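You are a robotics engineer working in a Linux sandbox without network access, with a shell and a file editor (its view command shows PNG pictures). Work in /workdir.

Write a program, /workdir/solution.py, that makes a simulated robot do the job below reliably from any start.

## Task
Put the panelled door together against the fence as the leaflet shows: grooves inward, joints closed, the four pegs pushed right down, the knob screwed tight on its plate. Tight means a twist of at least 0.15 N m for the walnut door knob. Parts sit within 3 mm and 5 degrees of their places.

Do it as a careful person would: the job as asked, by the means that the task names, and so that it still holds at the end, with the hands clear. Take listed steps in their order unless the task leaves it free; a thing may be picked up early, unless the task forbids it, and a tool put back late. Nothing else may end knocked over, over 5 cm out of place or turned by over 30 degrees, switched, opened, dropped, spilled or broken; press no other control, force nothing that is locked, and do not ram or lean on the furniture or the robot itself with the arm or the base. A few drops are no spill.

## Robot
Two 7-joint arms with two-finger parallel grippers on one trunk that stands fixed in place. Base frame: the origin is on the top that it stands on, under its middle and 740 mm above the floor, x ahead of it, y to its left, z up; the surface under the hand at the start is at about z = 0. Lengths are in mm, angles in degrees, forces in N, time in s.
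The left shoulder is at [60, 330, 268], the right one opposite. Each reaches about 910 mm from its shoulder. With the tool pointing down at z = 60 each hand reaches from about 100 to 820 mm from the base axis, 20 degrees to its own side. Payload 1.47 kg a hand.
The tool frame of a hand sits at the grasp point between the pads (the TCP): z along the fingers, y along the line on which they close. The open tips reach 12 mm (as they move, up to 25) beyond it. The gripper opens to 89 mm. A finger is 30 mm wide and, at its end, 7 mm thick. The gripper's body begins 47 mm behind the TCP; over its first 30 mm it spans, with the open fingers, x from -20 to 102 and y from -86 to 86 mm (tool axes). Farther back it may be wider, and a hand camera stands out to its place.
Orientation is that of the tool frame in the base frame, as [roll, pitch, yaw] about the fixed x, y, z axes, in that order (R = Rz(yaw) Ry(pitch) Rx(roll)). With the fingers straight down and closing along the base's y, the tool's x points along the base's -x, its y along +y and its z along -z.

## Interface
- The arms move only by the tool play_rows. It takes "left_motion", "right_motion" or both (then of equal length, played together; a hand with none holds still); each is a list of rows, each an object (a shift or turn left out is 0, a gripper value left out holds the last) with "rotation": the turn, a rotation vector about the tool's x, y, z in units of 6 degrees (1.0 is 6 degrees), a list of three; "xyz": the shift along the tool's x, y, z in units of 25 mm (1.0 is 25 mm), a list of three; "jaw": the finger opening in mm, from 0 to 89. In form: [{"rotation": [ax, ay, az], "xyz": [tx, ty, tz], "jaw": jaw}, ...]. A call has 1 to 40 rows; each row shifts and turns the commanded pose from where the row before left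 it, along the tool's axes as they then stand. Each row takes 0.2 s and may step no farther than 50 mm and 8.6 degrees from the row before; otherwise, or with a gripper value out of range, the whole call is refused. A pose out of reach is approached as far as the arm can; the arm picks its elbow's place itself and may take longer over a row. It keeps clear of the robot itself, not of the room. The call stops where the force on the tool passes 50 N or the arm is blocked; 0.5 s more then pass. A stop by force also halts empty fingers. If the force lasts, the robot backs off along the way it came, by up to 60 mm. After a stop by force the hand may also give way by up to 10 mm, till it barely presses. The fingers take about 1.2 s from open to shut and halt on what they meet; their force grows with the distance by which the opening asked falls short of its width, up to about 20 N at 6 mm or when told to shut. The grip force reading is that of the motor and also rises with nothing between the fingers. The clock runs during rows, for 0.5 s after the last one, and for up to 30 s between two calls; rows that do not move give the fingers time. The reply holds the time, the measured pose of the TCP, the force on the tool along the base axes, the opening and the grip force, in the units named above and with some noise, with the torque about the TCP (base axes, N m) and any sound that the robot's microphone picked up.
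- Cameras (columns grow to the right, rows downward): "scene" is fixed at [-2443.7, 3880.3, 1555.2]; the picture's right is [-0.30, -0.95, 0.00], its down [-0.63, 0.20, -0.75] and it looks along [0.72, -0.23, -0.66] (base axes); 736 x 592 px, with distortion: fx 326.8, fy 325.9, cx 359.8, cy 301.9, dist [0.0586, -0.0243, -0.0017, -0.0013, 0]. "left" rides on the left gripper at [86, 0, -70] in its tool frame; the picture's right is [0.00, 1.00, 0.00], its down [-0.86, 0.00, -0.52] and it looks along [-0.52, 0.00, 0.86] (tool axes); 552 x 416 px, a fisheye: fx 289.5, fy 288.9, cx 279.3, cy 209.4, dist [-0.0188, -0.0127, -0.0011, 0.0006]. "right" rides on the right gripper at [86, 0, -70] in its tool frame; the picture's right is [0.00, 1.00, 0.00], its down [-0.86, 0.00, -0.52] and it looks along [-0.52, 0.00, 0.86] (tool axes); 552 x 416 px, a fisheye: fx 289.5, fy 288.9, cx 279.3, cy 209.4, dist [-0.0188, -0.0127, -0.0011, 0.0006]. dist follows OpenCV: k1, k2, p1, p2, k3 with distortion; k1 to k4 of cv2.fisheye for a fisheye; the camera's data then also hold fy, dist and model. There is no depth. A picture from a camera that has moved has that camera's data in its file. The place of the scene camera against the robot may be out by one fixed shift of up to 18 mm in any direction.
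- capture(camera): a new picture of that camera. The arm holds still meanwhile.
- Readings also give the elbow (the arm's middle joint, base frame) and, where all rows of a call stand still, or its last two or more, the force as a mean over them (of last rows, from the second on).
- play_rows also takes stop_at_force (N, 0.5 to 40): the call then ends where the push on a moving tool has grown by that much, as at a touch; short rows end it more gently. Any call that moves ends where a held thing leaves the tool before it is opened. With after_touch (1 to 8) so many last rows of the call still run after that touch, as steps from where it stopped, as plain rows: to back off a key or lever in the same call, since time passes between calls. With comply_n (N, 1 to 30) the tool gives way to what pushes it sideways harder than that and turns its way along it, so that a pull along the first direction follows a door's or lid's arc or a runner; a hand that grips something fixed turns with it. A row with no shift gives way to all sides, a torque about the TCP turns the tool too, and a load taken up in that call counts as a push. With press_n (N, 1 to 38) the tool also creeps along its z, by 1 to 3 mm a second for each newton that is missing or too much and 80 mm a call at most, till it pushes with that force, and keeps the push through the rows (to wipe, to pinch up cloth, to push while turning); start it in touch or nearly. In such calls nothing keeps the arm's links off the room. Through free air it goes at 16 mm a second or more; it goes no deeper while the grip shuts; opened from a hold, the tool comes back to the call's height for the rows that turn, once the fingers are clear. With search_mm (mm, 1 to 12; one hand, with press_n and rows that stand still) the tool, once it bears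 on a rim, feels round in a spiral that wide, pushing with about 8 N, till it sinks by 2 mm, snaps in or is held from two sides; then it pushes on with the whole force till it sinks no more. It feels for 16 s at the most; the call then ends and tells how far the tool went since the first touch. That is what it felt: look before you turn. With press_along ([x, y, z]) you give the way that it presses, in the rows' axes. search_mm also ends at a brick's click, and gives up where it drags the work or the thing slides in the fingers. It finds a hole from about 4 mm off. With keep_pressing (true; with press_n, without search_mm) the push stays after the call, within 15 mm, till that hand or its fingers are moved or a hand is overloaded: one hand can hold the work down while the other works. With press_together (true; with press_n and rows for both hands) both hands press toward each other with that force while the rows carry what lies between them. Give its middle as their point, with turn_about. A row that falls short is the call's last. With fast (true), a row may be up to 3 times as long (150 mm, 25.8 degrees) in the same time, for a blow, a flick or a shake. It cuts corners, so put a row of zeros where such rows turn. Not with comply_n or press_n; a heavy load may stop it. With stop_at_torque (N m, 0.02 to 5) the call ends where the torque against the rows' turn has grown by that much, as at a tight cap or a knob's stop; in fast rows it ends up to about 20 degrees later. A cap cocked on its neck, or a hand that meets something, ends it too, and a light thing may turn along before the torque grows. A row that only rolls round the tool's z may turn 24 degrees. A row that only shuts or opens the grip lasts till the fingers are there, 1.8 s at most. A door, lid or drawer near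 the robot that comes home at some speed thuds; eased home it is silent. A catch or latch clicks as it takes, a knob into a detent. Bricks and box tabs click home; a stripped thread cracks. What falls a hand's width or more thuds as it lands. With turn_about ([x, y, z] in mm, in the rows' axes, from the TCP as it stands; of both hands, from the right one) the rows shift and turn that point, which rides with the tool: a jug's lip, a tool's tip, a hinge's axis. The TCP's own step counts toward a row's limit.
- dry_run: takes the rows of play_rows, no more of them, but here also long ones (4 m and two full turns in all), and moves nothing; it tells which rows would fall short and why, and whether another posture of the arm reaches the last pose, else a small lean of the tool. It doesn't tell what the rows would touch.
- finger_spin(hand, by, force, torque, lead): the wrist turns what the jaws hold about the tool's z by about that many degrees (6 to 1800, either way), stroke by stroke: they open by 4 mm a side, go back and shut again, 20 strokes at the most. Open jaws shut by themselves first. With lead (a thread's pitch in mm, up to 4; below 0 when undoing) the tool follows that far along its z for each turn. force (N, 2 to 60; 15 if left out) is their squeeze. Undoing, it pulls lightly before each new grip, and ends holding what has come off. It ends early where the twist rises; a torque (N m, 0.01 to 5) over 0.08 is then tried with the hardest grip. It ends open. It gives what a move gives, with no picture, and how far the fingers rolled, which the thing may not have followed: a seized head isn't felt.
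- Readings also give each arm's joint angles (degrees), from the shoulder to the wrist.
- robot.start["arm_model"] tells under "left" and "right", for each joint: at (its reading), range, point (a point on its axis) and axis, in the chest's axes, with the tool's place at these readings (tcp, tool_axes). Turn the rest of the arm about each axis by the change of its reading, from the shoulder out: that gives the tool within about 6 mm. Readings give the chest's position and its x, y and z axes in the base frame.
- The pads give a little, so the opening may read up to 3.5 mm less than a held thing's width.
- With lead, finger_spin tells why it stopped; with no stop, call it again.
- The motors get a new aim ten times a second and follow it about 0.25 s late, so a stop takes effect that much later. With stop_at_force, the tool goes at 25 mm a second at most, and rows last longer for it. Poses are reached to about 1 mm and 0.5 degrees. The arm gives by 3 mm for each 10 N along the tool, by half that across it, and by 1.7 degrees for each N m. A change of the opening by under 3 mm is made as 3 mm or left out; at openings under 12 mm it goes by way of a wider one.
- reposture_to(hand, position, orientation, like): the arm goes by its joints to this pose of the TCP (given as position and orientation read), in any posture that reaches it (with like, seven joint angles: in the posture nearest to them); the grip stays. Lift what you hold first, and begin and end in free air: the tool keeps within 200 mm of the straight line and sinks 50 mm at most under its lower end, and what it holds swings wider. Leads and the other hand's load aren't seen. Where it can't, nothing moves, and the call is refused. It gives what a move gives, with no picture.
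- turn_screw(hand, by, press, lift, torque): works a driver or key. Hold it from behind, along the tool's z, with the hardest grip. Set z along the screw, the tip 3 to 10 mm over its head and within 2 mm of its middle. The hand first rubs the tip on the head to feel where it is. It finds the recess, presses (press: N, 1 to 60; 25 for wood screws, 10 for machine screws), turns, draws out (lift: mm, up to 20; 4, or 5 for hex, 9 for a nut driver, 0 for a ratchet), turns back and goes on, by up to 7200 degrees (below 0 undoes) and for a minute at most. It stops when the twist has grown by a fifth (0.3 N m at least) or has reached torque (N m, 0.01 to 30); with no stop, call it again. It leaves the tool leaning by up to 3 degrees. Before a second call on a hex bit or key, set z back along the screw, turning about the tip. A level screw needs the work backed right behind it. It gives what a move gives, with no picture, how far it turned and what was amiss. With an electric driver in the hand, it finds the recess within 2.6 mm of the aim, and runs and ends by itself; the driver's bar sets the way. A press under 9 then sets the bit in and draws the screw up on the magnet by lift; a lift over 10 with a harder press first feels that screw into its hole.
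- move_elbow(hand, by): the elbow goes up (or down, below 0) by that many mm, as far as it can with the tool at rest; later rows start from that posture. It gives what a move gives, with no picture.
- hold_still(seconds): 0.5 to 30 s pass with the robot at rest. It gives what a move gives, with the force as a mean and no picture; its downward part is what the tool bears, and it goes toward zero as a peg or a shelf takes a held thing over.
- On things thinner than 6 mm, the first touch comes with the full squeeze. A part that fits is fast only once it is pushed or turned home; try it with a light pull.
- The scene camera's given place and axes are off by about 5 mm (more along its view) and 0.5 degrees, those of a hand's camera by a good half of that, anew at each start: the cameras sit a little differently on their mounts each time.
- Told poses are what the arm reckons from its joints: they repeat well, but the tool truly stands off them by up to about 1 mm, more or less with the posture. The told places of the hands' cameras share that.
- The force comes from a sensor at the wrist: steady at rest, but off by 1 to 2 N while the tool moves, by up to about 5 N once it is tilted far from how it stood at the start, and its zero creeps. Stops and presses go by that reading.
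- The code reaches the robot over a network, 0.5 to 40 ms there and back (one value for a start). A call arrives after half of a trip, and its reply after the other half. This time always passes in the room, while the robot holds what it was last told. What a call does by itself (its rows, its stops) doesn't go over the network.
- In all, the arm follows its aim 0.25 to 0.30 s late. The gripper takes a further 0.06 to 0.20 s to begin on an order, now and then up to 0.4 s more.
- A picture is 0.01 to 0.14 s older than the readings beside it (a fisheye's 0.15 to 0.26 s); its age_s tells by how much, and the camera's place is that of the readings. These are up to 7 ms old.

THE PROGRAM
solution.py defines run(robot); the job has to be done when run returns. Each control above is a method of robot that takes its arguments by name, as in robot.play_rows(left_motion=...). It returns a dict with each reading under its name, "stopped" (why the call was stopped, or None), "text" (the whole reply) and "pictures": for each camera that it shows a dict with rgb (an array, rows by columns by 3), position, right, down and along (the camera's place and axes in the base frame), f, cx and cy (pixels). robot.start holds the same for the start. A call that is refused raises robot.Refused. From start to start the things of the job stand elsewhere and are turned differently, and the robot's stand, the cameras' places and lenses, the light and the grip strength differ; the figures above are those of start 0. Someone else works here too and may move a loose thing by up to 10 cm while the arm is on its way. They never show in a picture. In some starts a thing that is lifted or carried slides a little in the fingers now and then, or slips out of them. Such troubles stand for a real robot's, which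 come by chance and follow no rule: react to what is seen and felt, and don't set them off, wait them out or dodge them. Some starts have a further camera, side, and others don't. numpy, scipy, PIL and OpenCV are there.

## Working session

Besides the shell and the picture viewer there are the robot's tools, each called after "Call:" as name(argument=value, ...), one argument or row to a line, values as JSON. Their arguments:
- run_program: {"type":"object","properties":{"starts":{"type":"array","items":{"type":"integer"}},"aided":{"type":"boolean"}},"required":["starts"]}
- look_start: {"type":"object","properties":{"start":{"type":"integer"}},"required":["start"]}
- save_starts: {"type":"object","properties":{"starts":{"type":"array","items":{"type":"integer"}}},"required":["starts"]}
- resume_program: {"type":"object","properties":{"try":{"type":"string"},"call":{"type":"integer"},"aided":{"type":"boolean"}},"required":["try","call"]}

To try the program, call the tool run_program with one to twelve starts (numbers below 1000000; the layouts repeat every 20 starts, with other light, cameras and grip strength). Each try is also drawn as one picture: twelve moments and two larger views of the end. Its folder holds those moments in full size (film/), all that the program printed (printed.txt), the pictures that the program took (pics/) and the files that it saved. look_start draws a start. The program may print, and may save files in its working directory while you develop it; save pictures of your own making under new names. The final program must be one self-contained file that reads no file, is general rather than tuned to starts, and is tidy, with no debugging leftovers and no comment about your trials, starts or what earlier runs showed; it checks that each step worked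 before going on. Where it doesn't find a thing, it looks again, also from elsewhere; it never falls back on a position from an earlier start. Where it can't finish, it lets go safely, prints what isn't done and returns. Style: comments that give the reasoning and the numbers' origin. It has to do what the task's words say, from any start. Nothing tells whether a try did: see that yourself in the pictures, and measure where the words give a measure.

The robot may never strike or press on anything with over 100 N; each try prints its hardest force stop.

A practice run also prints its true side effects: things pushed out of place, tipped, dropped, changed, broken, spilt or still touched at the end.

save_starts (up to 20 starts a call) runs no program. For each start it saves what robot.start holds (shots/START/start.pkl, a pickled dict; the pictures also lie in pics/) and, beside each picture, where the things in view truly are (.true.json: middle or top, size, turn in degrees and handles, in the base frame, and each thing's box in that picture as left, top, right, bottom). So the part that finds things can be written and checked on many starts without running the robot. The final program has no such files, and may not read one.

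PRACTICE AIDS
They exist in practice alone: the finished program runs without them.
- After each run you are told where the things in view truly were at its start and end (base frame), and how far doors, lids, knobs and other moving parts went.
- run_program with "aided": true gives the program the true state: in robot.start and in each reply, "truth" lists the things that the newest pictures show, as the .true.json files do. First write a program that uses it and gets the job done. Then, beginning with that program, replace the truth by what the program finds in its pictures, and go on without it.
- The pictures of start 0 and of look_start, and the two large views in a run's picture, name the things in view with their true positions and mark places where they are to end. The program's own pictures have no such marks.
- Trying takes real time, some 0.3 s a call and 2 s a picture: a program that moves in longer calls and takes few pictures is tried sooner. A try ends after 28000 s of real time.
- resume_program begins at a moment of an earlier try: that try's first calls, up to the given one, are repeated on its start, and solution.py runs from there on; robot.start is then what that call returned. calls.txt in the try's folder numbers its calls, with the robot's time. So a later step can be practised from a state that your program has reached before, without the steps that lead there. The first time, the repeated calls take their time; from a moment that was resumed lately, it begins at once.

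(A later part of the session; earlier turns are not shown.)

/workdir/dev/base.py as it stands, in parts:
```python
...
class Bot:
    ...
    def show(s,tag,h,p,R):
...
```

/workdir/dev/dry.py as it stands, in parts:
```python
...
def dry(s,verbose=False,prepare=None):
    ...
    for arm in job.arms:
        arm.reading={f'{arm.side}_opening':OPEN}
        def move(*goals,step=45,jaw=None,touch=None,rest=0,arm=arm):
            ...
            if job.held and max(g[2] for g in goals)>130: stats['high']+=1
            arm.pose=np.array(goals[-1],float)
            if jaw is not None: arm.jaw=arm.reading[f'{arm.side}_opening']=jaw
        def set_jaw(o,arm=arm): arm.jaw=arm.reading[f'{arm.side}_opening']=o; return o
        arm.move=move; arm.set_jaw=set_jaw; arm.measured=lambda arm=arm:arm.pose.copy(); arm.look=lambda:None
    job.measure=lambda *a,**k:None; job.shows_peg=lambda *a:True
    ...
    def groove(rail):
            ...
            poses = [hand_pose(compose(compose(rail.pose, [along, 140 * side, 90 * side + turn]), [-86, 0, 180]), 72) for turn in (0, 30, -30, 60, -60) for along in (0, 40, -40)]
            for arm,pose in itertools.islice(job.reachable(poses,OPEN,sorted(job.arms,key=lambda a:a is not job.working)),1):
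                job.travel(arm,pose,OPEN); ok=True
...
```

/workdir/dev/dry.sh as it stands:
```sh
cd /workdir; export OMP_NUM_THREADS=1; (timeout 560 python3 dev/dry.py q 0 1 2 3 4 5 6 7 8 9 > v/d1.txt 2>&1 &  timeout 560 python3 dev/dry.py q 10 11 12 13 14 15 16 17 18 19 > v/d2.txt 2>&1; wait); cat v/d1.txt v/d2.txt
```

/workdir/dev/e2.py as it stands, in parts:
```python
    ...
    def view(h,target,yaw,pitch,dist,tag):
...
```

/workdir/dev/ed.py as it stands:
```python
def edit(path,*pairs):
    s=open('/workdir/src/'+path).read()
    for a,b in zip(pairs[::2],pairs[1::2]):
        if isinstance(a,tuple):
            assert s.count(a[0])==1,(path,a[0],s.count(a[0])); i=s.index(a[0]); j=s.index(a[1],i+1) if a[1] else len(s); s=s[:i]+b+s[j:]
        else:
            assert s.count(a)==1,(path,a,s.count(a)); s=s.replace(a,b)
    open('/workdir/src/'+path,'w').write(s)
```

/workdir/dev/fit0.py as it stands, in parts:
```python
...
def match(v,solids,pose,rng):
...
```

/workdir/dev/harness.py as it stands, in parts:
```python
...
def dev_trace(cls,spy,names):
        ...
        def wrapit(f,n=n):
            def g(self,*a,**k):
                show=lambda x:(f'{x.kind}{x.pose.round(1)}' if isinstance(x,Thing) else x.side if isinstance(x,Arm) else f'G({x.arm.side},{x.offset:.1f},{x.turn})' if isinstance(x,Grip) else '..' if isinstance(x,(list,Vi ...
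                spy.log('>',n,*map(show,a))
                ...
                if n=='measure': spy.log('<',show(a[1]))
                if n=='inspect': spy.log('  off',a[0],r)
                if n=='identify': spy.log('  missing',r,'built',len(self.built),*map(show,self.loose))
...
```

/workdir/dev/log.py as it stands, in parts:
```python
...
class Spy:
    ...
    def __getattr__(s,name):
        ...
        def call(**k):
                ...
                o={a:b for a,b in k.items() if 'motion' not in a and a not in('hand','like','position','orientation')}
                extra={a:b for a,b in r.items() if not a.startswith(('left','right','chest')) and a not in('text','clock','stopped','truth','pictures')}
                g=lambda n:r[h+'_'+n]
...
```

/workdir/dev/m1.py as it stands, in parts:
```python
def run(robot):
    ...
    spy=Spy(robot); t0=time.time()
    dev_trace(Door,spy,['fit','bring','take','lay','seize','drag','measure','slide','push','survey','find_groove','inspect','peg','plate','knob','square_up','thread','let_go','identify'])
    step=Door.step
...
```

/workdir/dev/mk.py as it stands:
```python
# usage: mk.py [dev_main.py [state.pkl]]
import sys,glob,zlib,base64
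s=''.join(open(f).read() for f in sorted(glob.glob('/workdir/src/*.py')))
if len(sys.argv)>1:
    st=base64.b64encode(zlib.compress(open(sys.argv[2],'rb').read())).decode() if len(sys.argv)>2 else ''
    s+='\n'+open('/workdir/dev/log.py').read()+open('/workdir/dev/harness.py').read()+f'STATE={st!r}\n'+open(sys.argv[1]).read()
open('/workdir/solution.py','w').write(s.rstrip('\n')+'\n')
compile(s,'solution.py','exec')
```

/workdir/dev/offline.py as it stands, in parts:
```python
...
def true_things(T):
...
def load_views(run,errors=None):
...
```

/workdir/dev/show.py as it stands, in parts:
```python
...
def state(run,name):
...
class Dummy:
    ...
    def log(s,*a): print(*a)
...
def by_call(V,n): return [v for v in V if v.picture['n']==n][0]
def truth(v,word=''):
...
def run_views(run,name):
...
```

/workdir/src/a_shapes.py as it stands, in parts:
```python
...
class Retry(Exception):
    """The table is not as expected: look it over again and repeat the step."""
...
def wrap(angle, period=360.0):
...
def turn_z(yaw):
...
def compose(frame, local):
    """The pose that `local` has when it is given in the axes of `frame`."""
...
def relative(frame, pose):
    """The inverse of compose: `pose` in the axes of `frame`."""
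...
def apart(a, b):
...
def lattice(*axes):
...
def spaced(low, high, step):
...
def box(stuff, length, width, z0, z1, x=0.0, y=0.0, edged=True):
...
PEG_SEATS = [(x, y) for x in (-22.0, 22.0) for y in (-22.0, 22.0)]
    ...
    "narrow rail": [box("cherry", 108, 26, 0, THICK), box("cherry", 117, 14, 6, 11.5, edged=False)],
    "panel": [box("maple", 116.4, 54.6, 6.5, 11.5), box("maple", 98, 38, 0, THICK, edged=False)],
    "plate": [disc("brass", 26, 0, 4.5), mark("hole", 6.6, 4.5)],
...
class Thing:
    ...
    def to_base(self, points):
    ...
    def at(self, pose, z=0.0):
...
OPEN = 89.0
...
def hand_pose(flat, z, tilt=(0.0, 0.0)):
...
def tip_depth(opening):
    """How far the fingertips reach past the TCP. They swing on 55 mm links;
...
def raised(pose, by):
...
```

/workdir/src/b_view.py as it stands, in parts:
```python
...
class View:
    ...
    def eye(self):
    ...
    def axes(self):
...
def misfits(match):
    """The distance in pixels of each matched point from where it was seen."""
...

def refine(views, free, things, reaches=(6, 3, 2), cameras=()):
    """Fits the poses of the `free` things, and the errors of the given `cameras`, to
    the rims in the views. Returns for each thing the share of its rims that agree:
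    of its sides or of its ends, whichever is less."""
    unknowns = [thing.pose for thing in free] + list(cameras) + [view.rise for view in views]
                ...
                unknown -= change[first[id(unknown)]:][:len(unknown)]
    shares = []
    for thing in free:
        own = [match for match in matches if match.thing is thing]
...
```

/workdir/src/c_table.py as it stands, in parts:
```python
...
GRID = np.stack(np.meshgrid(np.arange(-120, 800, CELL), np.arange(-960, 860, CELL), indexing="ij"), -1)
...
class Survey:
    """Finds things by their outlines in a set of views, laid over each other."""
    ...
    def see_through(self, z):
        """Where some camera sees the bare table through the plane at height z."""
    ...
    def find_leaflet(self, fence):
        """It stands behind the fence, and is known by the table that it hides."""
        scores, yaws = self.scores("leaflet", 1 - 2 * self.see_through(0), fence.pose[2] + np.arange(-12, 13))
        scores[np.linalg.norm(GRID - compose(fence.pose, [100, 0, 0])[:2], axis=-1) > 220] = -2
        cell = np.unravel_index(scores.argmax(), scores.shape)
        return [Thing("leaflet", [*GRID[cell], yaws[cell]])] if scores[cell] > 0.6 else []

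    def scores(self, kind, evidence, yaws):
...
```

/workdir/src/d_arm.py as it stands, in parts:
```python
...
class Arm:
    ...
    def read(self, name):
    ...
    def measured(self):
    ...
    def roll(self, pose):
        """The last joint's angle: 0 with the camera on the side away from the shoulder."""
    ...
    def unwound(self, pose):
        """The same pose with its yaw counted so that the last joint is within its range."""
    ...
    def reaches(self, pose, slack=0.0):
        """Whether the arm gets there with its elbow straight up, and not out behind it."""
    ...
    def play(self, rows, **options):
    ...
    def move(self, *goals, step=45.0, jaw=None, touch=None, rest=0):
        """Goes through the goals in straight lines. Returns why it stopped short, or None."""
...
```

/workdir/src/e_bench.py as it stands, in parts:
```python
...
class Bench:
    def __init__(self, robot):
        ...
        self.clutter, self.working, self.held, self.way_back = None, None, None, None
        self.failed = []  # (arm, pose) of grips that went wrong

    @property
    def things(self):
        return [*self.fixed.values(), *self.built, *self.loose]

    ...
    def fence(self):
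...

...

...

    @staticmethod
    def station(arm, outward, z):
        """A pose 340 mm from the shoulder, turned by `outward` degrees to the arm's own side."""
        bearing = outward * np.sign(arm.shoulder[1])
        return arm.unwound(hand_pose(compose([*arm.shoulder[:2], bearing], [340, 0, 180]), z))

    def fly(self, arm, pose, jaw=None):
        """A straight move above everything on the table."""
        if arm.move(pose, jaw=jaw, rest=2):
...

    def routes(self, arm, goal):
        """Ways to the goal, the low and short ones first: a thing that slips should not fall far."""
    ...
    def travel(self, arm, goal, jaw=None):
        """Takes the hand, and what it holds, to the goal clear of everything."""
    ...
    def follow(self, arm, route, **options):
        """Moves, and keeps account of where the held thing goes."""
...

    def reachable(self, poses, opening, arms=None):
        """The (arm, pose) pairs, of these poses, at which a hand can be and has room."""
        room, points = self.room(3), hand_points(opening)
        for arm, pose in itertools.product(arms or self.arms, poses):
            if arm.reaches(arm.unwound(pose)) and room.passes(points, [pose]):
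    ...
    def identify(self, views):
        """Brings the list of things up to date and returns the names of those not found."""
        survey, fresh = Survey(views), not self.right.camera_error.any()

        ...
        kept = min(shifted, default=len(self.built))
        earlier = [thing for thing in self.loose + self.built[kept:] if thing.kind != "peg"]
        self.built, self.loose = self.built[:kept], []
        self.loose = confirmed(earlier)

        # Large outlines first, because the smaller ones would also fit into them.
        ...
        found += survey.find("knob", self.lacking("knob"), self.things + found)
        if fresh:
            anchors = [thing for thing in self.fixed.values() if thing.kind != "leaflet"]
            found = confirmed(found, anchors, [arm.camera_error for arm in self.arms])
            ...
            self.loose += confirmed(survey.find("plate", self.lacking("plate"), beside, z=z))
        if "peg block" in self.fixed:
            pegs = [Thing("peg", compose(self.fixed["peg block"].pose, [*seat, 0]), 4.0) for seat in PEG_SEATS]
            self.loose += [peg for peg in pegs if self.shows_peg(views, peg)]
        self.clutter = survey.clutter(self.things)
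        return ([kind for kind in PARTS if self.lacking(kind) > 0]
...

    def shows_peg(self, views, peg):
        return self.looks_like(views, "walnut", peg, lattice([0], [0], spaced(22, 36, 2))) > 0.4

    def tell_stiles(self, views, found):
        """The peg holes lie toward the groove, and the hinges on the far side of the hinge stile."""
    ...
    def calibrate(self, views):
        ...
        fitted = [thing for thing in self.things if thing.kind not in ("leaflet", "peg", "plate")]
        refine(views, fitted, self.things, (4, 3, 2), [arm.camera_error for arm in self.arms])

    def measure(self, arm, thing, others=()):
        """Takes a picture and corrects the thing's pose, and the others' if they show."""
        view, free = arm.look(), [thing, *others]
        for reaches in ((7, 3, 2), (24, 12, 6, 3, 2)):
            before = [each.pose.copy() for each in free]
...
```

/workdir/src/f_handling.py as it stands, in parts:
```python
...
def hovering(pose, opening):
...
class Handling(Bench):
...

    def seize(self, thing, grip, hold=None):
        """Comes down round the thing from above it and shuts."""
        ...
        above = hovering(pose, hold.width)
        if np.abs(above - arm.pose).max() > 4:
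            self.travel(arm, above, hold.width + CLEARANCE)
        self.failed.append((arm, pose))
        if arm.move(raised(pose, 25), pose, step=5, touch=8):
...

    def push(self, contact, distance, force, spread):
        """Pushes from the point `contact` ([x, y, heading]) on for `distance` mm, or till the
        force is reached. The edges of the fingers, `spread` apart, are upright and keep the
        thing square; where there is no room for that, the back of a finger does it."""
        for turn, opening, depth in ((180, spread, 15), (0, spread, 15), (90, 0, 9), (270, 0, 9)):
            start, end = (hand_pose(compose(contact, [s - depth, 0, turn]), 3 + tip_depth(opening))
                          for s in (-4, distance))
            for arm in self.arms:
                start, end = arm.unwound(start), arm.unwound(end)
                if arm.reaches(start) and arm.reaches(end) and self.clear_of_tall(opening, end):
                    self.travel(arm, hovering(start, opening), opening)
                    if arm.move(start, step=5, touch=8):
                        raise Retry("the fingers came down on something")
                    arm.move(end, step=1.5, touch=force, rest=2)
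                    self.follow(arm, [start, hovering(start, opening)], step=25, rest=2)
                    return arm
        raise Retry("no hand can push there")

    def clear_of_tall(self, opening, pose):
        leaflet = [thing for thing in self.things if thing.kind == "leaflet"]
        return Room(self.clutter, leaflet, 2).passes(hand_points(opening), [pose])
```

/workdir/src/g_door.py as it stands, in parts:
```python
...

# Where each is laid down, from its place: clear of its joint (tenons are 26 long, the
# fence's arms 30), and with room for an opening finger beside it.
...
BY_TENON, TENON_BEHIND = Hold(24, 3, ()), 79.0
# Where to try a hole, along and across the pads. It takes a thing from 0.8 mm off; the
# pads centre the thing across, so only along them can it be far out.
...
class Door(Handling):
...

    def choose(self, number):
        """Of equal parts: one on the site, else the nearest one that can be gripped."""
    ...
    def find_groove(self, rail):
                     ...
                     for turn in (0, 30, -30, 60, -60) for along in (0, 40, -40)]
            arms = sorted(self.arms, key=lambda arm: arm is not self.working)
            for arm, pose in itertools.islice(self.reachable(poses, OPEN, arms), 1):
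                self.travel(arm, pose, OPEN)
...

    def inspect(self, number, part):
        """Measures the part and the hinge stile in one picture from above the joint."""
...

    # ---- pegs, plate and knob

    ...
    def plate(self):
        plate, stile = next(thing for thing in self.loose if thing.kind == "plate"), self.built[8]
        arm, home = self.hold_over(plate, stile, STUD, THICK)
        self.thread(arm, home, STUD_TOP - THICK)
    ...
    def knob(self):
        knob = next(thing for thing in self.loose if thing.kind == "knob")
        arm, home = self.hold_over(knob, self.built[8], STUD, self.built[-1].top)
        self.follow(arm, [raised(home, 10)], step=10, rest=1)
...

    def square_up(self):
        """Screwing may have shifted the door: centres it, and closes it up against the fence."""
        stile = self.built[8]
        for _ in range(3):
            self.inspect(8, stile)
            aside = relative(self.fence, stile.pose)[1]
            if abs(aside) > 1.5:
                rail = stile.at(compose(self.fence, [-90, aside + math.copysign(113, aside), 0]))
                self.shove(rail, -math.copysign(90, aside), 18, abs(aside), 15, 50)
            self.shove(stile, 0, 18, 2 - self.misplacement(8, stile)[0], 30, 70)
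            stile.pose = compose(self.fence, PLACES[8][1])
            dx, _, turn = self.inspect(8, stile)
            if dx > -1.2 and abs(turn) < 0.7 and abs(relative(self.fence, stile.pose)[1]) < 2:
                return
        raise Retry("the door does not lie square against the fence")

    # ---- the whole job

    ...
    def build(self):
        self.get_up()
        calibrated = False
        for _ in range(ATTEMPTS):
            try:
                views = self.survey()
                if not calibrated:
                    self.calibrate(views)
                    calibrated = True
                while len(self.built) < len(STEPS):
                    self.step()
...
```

View /workdir/v/a.png

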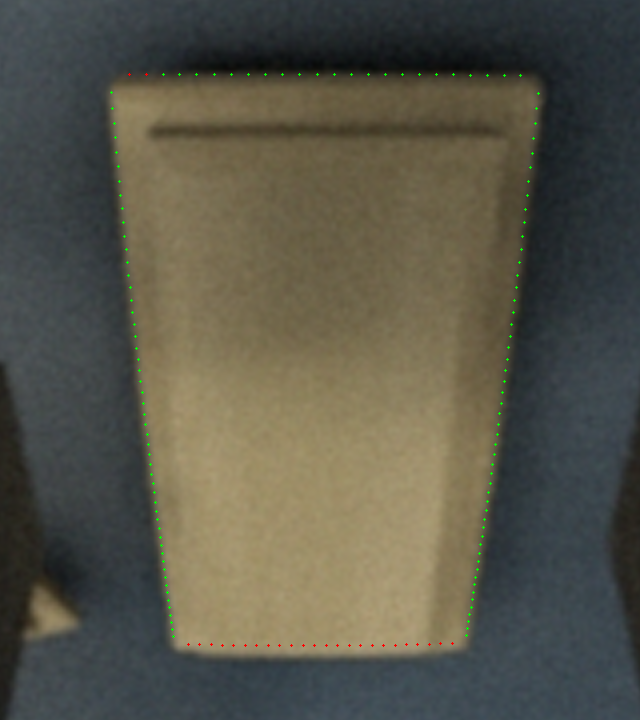

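```bash
cd /workdir; cat > /tmp/e.py <<'E'
exec(open('/workdir/dev/ed.py').read())
edit('a_shapes.py',
 'box("maple", 116.4, 54.6, 6.5, 11.5)','box("maple", 117, 55, 6.5, 11.5)')
edit('b_view.py',
 'def refine(views, free, things, reaches=(6, 3, 2), cameras=()):','def refine(views, free, things, reaches, cameras=()):',
 ('    shares = []\n    for thing in free:',None),
'''    return [agreement([match for match in matches if match.thing is thing]) for thing in free]


def agreement(matches):
    """The share of a thing's rims that were seen within 2 mm (in far views, 1.5 pixels) of
    their place: of its sides or of its ends, whichever is less, if enough of them show."""
    agree = np.concatenate([match.endwise[np.abs(misfits(match)) < max(1.5, 2 * match.view.f / np.linalg.norm(
        match.view.eye - match.thing.origin))] for match in matches])
    sought = np.concatenate([match.sought for match in matches])
    return min(((agree == end).sum() / (sought == end).sum() for end in (False, True) if (sought == end).sum() > 5),
               default=0.0)


''',
 '''Returns for each thing the share of its rims that agree:
    of its sides or of its ends, whichever is less."""''','''Returns for each thing how well they then agree."""''')
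edit('c_table.py',
 '''        scores, yaws = self.scores("leaflet", 1 - 2 * self.see_through(0), fence.pose[2] + np.arange(-12, 13))
        scores[np.linalg.norm(GRID - compose(fence.pose, [100, 0, 0])[:2], axis=-1) > 220] = -2
''','''        scores, yaws = self.scores("leaflet", 1 - 2 * self.see_through(0), fence.pose[2] + np.arange(-12, 13))
        behind, aside = np.moveaxis((GRID - fence.pose[:2]) @ turn_z(fence.pose[2])[:2, :2], -1, 0)
        scores[(behind < 27 + 193 / 2 + 2) | (behind > 320) | (np.abs(aside) > 220)] = -2
''')
edit('e_bench.py',
 ('    def shows_peg(','    def tell_stiles'),
'''    @staticmethod
    def shows_peg(views, peg):
        """A standing peg is brown, and darker (red under 80) than the wood behind it (over 130)."""
        colours = np.vstack([view.colours(peg.to_base(lattice([0], [0], spaced(24, 36, 2)))) for view in views])
        red, _, blue = colours[np.isfinite(colours[:, 0])].T
        return np.sum((red < 105) & (red > blue)) >= 0.5 * len(red)

''',
 'for reaches in ((7, 3, 2), (24, 12, 6, 3, 2)):','for reaches in ((7, 4, 3), (24, 12, 6, 3, 3)):')
edit('f_handling.py',
 'def seize(self, thing, grip, hold=None):','def seize(self, thing, grip, hold=None, wider=CLEARANCE):',
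 '''        if np.abs(above - arm.pose).max() > 4:
            self.travel(arm, above, hold.width + CLEARANCE)
''','''        if np.abs(above - arm.pose).max() > 4 or arm.jaw != hold.width + wider:
            self.travel(arm, above, hold.width + wider)
''',
 ('    def push(self','    def clear_of_tall'),
'''    def push(self, contact, distance, force, spread):
        """Pushes from the point `contact` ([x, y, heading]) on for `distance` mm, or till the force
        is reached, and returns how far it got. The edges of the fingers, `spread` apart, are upright
        and keep the thing square; where there is no room for that, the back of a finger does it."""
        for turn, opening, depth in ((180, spread, 15), (0, spread, 15), (90, 0, 9), (270, 0, 9)):
            start, end = (hand_pose(compose(contact, [s - depth, 0, turn]), 3 + tip_depth(opening))
                          for s in (-5, distance))
            for arm in self.by_turn():
                start, end = arm.unwound(start), arm.unwound(end)
                if arm.reaches(start) and arm.reaches(end) and self.clear_of_tall(opening, end):
                    self.travel(arm, hovering(start, opening), opening)
                    if arm.move(start, step=5, touch=8):
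                        raise Retry("the fingers came down on something")
                    arm.move(end, step=1.5, touch=force, rest=2)
                    short = relative(contact, end)[0] - relative(contact, arm.measured())[0]
                    self.follow(arm, [start, hovering(start, opening)], step=25, rest=2)
                    return distance - short
        raise Retry("no hand can push there")

''')
edit('e_bench.py',
 '''    def routes(self, arm, goal):''','''    def by_turn(self):
        """Both arms, the one at work first."""
        return sorted(self.arms, key=lambda arm: arm is not self.working)

    def routes(self, arm, goal):''',
 'def reachable(self, poses, opening, arms=None):','def reachable(self, poses, opening, arms):',
 'itertools.product(arms or self.arms, poses)','itertools.product(arms, poses)')
edit('g_door.py',
 ('# Where each is laid down','# Where to try a hole'),
'''END_RAILS, KNOB_STILE = (1, 7), 8

# Where each is laid down, from its place: clear of its joint (tenons are 26 long, the fence's
# arms 30) and with room for a finger beside it, or behind a tenon.
LAID = [(-38, 0), (-34, 0)] + [(-14, -25)] * 5 + [(-34, -22), (-46, 0)]
STILE_SHORT = -18.0  # how far a stile can go in with a finger still in front of it
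# A rail is led by its rear tenon, as the panel leaves no room for a finger beside its body.
BY_TENON, TENON_TIP = Hold(24, 3, ()), 79.5
''',
 ('    @property\n    def frame','    def choose'),
'''    def free_end(self, rail):
        """The tip of an end rail's rear tenon, in the fence's axes."""
        return min((relative(self.fence, compose(rail.pose, [x, 0, 0]))[:2] for x in (-TENON_TIP, TENON_TIP)), key=tuple)

    def frame(self, number):
        """The axes in which a part has its place: the fence's, but shifted to the parts that it has
        to meet. Those are measured in the same picture as it is, so that the arm's errors cancel."""
        if number == 0:
            return self.fence
        if number == KNOB_STILE:
            shift = np.mean([self.free_end(self.built[rail]) for rail in END_RAILS], axis=0) + [90 + TENON_TIP, 0]
        else:
            shift = relative(self.fence, self.built[0].pose)[:2] - PLACES[0][1][:2]
        return compose(self.fence, [*shift, 0])

    def place(self, number, dx=0.0, dy=0.0):
        return compose(self.frame(number), np.add(PLACES[number][1], [dx, dy, 0]))

    def misplacement(self, number, part, period=180):
        """How far the part is from its place, in the fence's axes."""
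        dx, dy, turn = relative(self.frame(number), part.pose) - PLACES[number][1]
        return dx, dy, wrap(turn, period)

    def lies_ready(self, number, part):
        """Whether the part is where it gets laid down, or further in, and the right way round."""
        dx, dy, turn = self.misplacement(number, part, 180 if part.kind in ("panel", "narrow rail") else 360)
        return (part.groove_known and abs(turn) < 7
                and LAID[number][0] - 12 < dx < 4 and LAID[number][1] - 12 < dy < 8)

''',
 '''            arms = sorted(self.arms, key=lambda arm: arm is not self.working)
            for arm, pose in itertools.islice(self.reachable(poses, OPEN, arms), 1):''',
 '''            for arm, pose in itertools.islice(self.reachable(poses, OPEN, self.by_turn()), 1):''',
 ('    def inspect(self','    # ---- pegs, plate'),
'''    def inspect(self, number, part, arms):
        """Measures the part, and those that it has to meet, in one picture from above the joint."""
        middle = relative(self.fence, part.pose)
        poses = [hand_pose(compose(self.fence, [min(middle[0] + 25, -70) + x, middle[1] + y, 180]), 95)
                 for x in (0, 30) for y in (0, 40)]
        others = ([self.built[rail] for rail in END_RAILS] if number == KNOB_STILE
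                  else self.built[:min(number, 2)] or [self.fixed["fence"]])
        for arm, pose in itertools.islice(self.reachable(poses, 60, arms), 1):
            self.travel(arm, pose, 60)
            self.measure(arm, part, others)
            return self.misplacement(number, part)
        raise Retry("no hand can look at the joint")

    def staged(self, number, part, dx, dy):
        """The part as it would lie at (dx, dy) from its place, the same end first as now."""
        pose = self.place(number, dx, dy)
        return part.at([*pose[:2], part.pose[2] + wrap(pose[2] - part.pose[2], 180)])

    def leading_grip(self, number, part):
        """The grip and hold with which the part can be slid all the way to its joint."""
        hold, offset = HOLDS[part.kind], 0.0
        if number in END_RAILS:
            hold, offset = BY_TENON, -math.copysign(TENON_TIP, math.cos(math.radians(part.pose[2] - self.fence[2])))
        ends = [self.staged(number, part, dx, LAID[number][1])
                for dx in (LAID[number][0], STILE_SHORT * ("stile" in part.kind))]
        # Near a shoulder the hand has to lean; past 24 degrees its camera would come down on the door.
        grips = [Grip(arm, offset, turn, lean) for arm in self.arms for turn in (0, 180) for lean in range(-24, 25, 6)]
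        for grip in sorted(grips, key=lambda g: (abs(g.lean), g.arm is not self.working,
                                                 abs(g.arm.roll(grip_pose(part, g))))):
            poses = [grip_pose(end, grip, hold) for end in ends]
            if all(grip.arm.reaches(pose) and self.clear_of_tall(hold.width + 4, pose) for pose in poses):
                return grip, hold
        raise Retry(f"no hand can slide the {part.kind}")

    def glide(self, number, part, grip, hold, dx, dy, force):
        """Slides the held part on the table toward (dx, dy) from its place. Returns the dx reached."""
        goal = raised(grip_pose(self.staged(number, part, dx, dy), grip, hold), -0.3)
        self.follow(grip.arm, [goal], step=2, touch=force, rest=2)
        return dx + relative(self.fence, grip.arm.measured())[0] - relative(self.fence, goal)[0]

    def enter(self, number, part, grip, hold):
        """Leads a stile or an end rail into its joint, which has 2 to 3 mm of play. Where it
        catches, it is drawn back and tried 1 mm aside. Returns whether it went in."""
        rail, (dx, dy, _) = number in END_RAILS, self.misplacement(number, part)
        grip, aside = self.seize(part, grip, hold, 7), 0.0
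        if dy < -5:
            self.glide(number, part, grip, hold, -30, dy / 2, 10)
        for attempt in range(6):
            if attempt or dx < STILE_SHORT:
                self.glide(number, part, grip, hold, -30 if rail else -34, aside, 10)
            free = grip.arm.read("torque")[2]
            dx = self.glide(number, part, grip, hold, *((4, aside, 8) if rail else (STILE_SHORT, aside, 4.5)))
            torque = grip.arm.read("torque")[2] - free  # a stile's caught end makes 0.12 N m at 1 N
            entered = dx > STILE_SHORT - 1.2 and (rail or abs(torque) < 0.12)
            if entered:
                break
            # A tenon meets the groove's solid end at dx = -25.5, and its bottom at -20.5.
            too_far_out = number == 0 or (dx < -22) == rail
            aside -= (1 if too_far_out else -1) * np.sign(PLACES[number][1][1] if rail else round(torque, 1))
        else:
            self.glide(number, part, grip, hold, LAID[number][0], 0, 10)
        part.z = 0.0
        self.release(grip.arm, 3)
        return entered

    def shove(self, part, heading, back, distance, force, spread):
        """Pushes the part on by `distance` at most, at its face `back` mm behind its middle."""
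        contact = compose([*part.pose[:2], self.fence[2] + heading], [-back, 0, 0])
        part.pose[:2] += self.push(contact, distance, force, spread) * turn_z(contact[2])[:2, 0]
        part.pose[2] += wrap(self.fence[2] - part.pose[2], 90)

    def advance(self, number, part):
        """Looks at the part and does the next thing that it needs. False once it is home."""
        grip, hold = self.leading_grip(number, part)
        dx, dy, turn = self.inspect(number, part, [grip.arm, *self.arms])
        if "stile" in part.kind:
            if dx > -1.5 and abs(turn) < 0.6:
                return False
            if number == KNOB_STILE and dx < LAID[number][0] + 3 and self.true_rails():
                self.inspect(number, part, [grip.arm, *self.arms])
            if dx > STILE_SHORT - 1.5 or self.enter(number, part, grip, hold):
                self.shove(part, 0, 18, 6 - self.misplacement(number, part)[0], 12, 70)
        elif number in END_RAILS:
            if dx > -1.2 and abs(dy - TENON_TIP * math.radians(turn)) < 1.2:  # at the rear tenon's tip
                return False
            self.enter(number, part, grip, hold)
        elif dx < -1.5 and dy > -18:
            self.shove(part, 0, 58.5, -dx, 10, 0 if part.kind == "narrow rail" else 30)
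        elif dy < -1.2 or abs(turn) > 1.5:
            if dx < -1.5:
                self.glide(number, part, self.seize(part, grip), hold, 0, dy, 10)
                part.z = 0.0
                self.release(grip.arm, 6)
            self.shove(part, 90, hold.width / 2, -self.misplacement(number, part)[1], 10, 50)
        else:
            return False
        return True

    def true_rails(self):
        """The end rails can swing by 2 degrees in their mortises, 5 mm at the free tenons. If
        these are not as far apart as the knob stile's mortises, sets them anew and says so."""
        left, right = (self.free_end(self.built[rail])[1] - PLACES[rail][1][1] for rail in END_RAILS)
        for rail in END_RAILS if abs(left - right) > 1.8 else ():
            self.settle(rail, self.built[rail])
        return abs(left - right) > 1.8

    def settle(self, number, part):
        if all(self.advance(number, part) for _ in range(5)):
            raise Retry(f"the {part.kind} does not go home")

    def fit(self, number):
        part, laid = self.choose(number), self.place(number, *LAID[number])
        self.make_room(part, part.at(laid), part.at(self.place(number)))
        if not part.groove_known:
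            self.find_groove(part)
        if not self.lies_ready(number, part):
            turns = (0, 180) if part.kind in ("panel", "narrow rail") else (0,)
            self.bring(part, [part.at(laid + [0, 0, turn]) for turn in turns])
        self.settle(number, part)
        self.done(part)

''',
 ('    def square_up','    # ---- the whole job'),
'''    def square_up(self):
        """Screwing may have shifted the door: centres it, and closes it up against the fence."""
        stile = self.built[KNOB_STILE]
        for attempt in range(4):
            self.inspect(KNOB_STILE, stile, self.by_turn())
            dx, aside, turn = relative(self.fence, stile.pose) - PLACES[KNOB_STILE][1]
            if attempt and dx > -2.5 and abs(wrap(turn)) < 0.8 and abs(aside) < 2.5:
                return
            if abs(aside) > 2:
                rail = stile.at(compose(self.fence, [-90, aside + math.copysign(113, aside), 0]))
                self.shove(rail, -math.copysign(90, aside), 18, abs(aside), 15, 50)
            self.shove(stile, 0, 18, 6 - dx, 12, 70)
        raise Retry("the door does not lie square against the fence")

''',
 'self.built[8]\n        arm, home','self.built[KNOB_STILE]\n        arm, home',
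 'self.hold_over(knob, self.built[8],','self.hold_over(knob, self.built[KNOB_STILE],')
E
python3 /tmp/e.py; cat > /tmp/t.py <<'E'
# replays logged measures with the present code
exec(open('/workdir/dev/show.py').read())
import re,os
for run in sys.argv[1:]:
    run='runs/'+run; st=sorted((f for f in os.listdir(run) if f.startswith('state')),key=lambda f:os.path.getmtime(run+'/'+f))[-1][6:-4]
    V,fixed,built,loose=run_views(run,st); L=open(run+'/log.txt').read().split('\n'); low=[]; n=0
    for i,l in enumerate(L):
        m=re.match(r'> measure \w+ ([a-z ]+)\[(.*?)\]',l)
        if not m: continue
        v=by_call(V,int(L[i+1].split()[0][1:])); t=Thing(m[1],[float(x) for x in m[2].split()])
        T=[x for x in true_things(v.picture['truth']) if x.kind!='leaflet']
        me=[x for x in T if x.kind==t.kind and apart(x.pose,t.pose)<15]
        if me: t.z=me[0].z if abs(me[0].z)>1 else 0
        T=[x for x in T if x not in me]+[f for f in fixed.values() if f.kind!=t.kind]+[t]
        sh=refine([v],[t],T,(7,4,3))[0]; n+=1
        if sh<0.8: low.append((v.picture['n'],t.kind,round(float(sh),2)))
    print(run,n,low)
    vs=[v for v in V if v.eye[2]>300][:7]
    print('  leaflet',[t.pose for t in Survey(vs).find_leaflet(fixed['fence'])],truth(V[0],'leaf'))
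    pegs=[Thing("peg", compose(fixed['peg block'].pose, [*seat, 0]), 4.0) for seat in PEG_SEATS]
    print('  pegs',[bool(Door.shows_peg(vs,p)) for p in pegs],[bool(Door.shows_peg([V[-1]],p)) for p in pegs])
E
python3 /tmp/t.py 015_start{21,23,26,33,35,37}
```

```text
runs/015_start21 0 []
  leaflet [array([ 642.  , -106.  ,    1.03])] [('door leaflet', [644.0, -106.0, 133.0], -89.0, 0)]
  pegs [True, True, True, True] [True, True, True, True]
runs/015_start23 5 []
  leaflet [array([ 620.  , -334.  ,   -1.07])] [('door leaflet', [619.0, -336.0, 133.0], -91.0, 0)]
  pegs [True, True, True, True] [True, True, True, True]
runs/015_start26 0 []
  leaflet [array([ 630.  , -138.  ,   -3.04])] [('door leaflet', [628.0, -138.0, 133.0], -93.0, 0)]
  pegs [True, True, True, True] [True, True, True, True]
runs/015_start33 8 [(158, 'hinge stile', 0.28)]
  leaflet [array([634.  , -68.  ,  -0.96])] [('door leaflet', [635.0, -69.0, 133.0], -91.0, 0)]
  pegs [True, True, True, True] [True, True, True, True]
runs/015_start35 64 [(280, 'narrow rail', 0.77)]
  leaflet [array([596. , -58. ,   0.1])] [('door leaflet', [595.0, -58.0, 133.0], -90.0, 0)]
  pegs [True, True, True, True] [True, True, True, True]
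runs/015_start37 50 []
  leaflet [array([ 538.  , -242.  ,   -0.06])] [('door leaflet', [537.0, -241.0, 133.0], -90.0, 0)]
  pegs [True, True, True, True] [True, True, True, True]
```

```bash
cd /workdir; cat > /tmp/a.py <<'E'
exec(open('/workdir/dev/show.py').read())
import os
for run in ('012_start0','013_start0','014_start0'):
    run='runs/'+run
    d,E,fixed,built,loose=state('runs/012_start0',13)
    V=load_views(run,E)[0]
    pegs=[Thing("peg", compose(fixed['peg block'].pose, [*seat, 0]), 4.0) for seat in PEG_SEATS]
    for v in V:
        if apart(v.eye,pegs[0].pose)<250: print(run,v.picture['n'],v.eye.round(),[int(Door.shows_peg([v],p)) for p in pegs],[int(any(apart(t[1],p.pose)<5 for t in truth(v,'peg'))) for p in pegs])
E
python3 /tmp/a.py; python3 - <<'E'
s=open('/workdir/dev/dry.py').read()
s=s.replace("arm.reading={f'{arm.side}_opening':OPEN}","arm.reading={f'{arm.side}_opening':OPEN,f'{arm.side}_torque':[0,0,0]}")
s=s.replace("            arm.pose=np.array(goals[-1],float)\n","            arm.pose=np.array(goals[-1],float)\n            if touch==12: arm.pose[0]-=6\n            if touch==8 and step==2: arm.pose[0]-=4\n")
s=s.replace("job.reachable(poses,OPEN,sorted(job.arms,key=lambda a:a is not job.working))","job.reachable(poses,OPEN,job.by_turn())")
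open('/workdir/dev/dry.py','w').write(s)
E
bash dev/dry.sh
```

```text
runs/012_start0 2 [277. 364. 141.] [1, 1, 1, 1] [0, 0, 0, 0]
runs/012_start0 10 [263. 431. 149.] [1, 1, 1, 1] [0, 0, 0, 0]
runs/012_start0 14 [290. 462. 150.] [1, 1, 1, 1] [0, 0, 0, 0]
runs/012_start0 16 [296. 559. 150.] [1, 1, 1, 1] [1, 1, 1, 1]
runs/012_start0 44 [262. 283. 143.] [1, 1, 1, 1] [1, 1, 1, 1]
runs/012_start0 54 [458. 150. 164.] [1, 1, 1, 1] [1, 1, 1, 0]
runs/012_start0 77 [496. 394. 154.] [1, 1, 1, 1] [1, 1, 1, 1]
runs/012_start0 95 [483. 393. 154.] [0, 1, 1, 1] [0, 1, 1, 1]
runs/012_start0 111 [540. 395. 153.] [0, 1, 1, 1] [0, 0, 1, 1]
runs/012_start0 131 [530. 394. 154.] [0, 1, 0, 1] [0, 0, 0, 1]
0 [440.  40.] ok len=628 drag=1 take=18 9s
1 [ 490. -110.] ok len=605 take=17 8s
2 [ 490. -110.] ok len=613 take=18 8s
3 [ 490. -210.] ok len=599 take=17 8s
4 [ 490. -210.] ok len=604 take=18 8s
5 [ 490. -160.] ok len=593 take=17 8s
6 [ 490. -160.] ok len=617 take=18 8s
7 [ 490. -160.] ok len=616 take=18 8s
8 [ 490. -110.] ok len=583 drag=1 take=15 8s
9 [ 440. -160.] ok len=621 drag=1 take=16 8s
10 [ 490. -110.] ok len=611 take=19 8s
11 [ 490. -110.] ok len=596 drag=1 take=17 8s
12 [ 490. -210.] ok len=597 drag=1 take=16 8s
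13 [ 490. -110.] ok len=610 drag=1 take=17 8s
14 [ 490. -210.] ok len=583 drag=1 take=18 8s
15 [440. -60.] ok len=623 drag=2 take=16 9s
16 [ 490. -210.] ok len=578 take=18 8s
17 [ 390. -210.] ok len=735 drag=1 take=20 17s
18 [440. -60.] ok len=604 take=17 8s
19 [ 490. -110.] ok len=573 take=16 7s
```

```bash
cd /workdir; cat > /tmp/e.py <<'E'
exec(open('/workdir/dev/ed.py').read())
edit('e_bench.py',
 '''        earlier = [thing for thing in self.loose + self.built[kept:] if thing.kind != "peg"]
        self.built, self.loose = self.built[:kept], []
        self.loose = confirmed(earlier)
''','''        earlier, self.built, self.loose = self.loose + self.built[kept:], self.built[:kept], []
        self.loose = confirmed([thing for thing in earlier if thing.kind != "peg"])
''',
 '''        if "peg block" in self.fixed:
            pegs = [Thing("peg", compose(self.fixed["peg block"].pose, [*seat, 0]), 4.0) for seat in PEG_SEATS]
            self.loose += [peg for peg in pegs if self.shows_peg(views, peg)]
''','''        pegs = [thing for thing in earlier if thing.kind == "peg"]
        if "peg block" in self.fixed and not self.calibrated:
            pegs = [Thing("peg", compose(self.fixed["peg block"].pose, [*seat, 0]), 4.0) for seat in PEG_SEATS]
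        self.loose += [peg for peg in pegs if self.shows_peg(views, peg)]
''',
 'survey, fresh = Survey(views), not self.right.camera_error.any()','survey = Survey(views)',
 '        if fresh:\n','        if not self.calibrated:\n',
 '''        refine(views, fitted, self.things, (4, 3, 2), [arm.camera_error for arm in self.arms])
''','''        refine(views, fitted, self.things, (4, 3, 2), [arm.camera_error for arm in self.arms])
        self.calibrated = True
''',
 '''        self.failed = []  #''','''        self.calibrated = False
        self.failed = []  #''')
edit('g_door.py',
 '''        calibrated = False
''','',
 '''                if not calibrated:
                    self.calibrate(views)
                    calibrated = True
''','''                if not self.calibrated:
                    self.calibrate(views)
''')
E
python3 /tmp/e.py; sed -i "s/'thread','let_go'/'thread','enter','glide','let_go'/" dev/m1.py; sed -i "s/if n=='inspect': spy.log('  off',a\[0\],r)/if n=='inspect': spy.log('  off',a[0],np.array(r))/; s/'..' if isinstance(x,(list,View))/'..' if isinstance(x,(list,View,Hold))/" dev/harness.py; sed -i "s/for a,b in r.items() if not a.startswith(('left','right','chest'))/for a,b in r.items() if not a.startswith(('left','right','chest','head'))/" dev/log.py; python3 dev/mk.py dev/m1.py
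```

```text
(no output)
```

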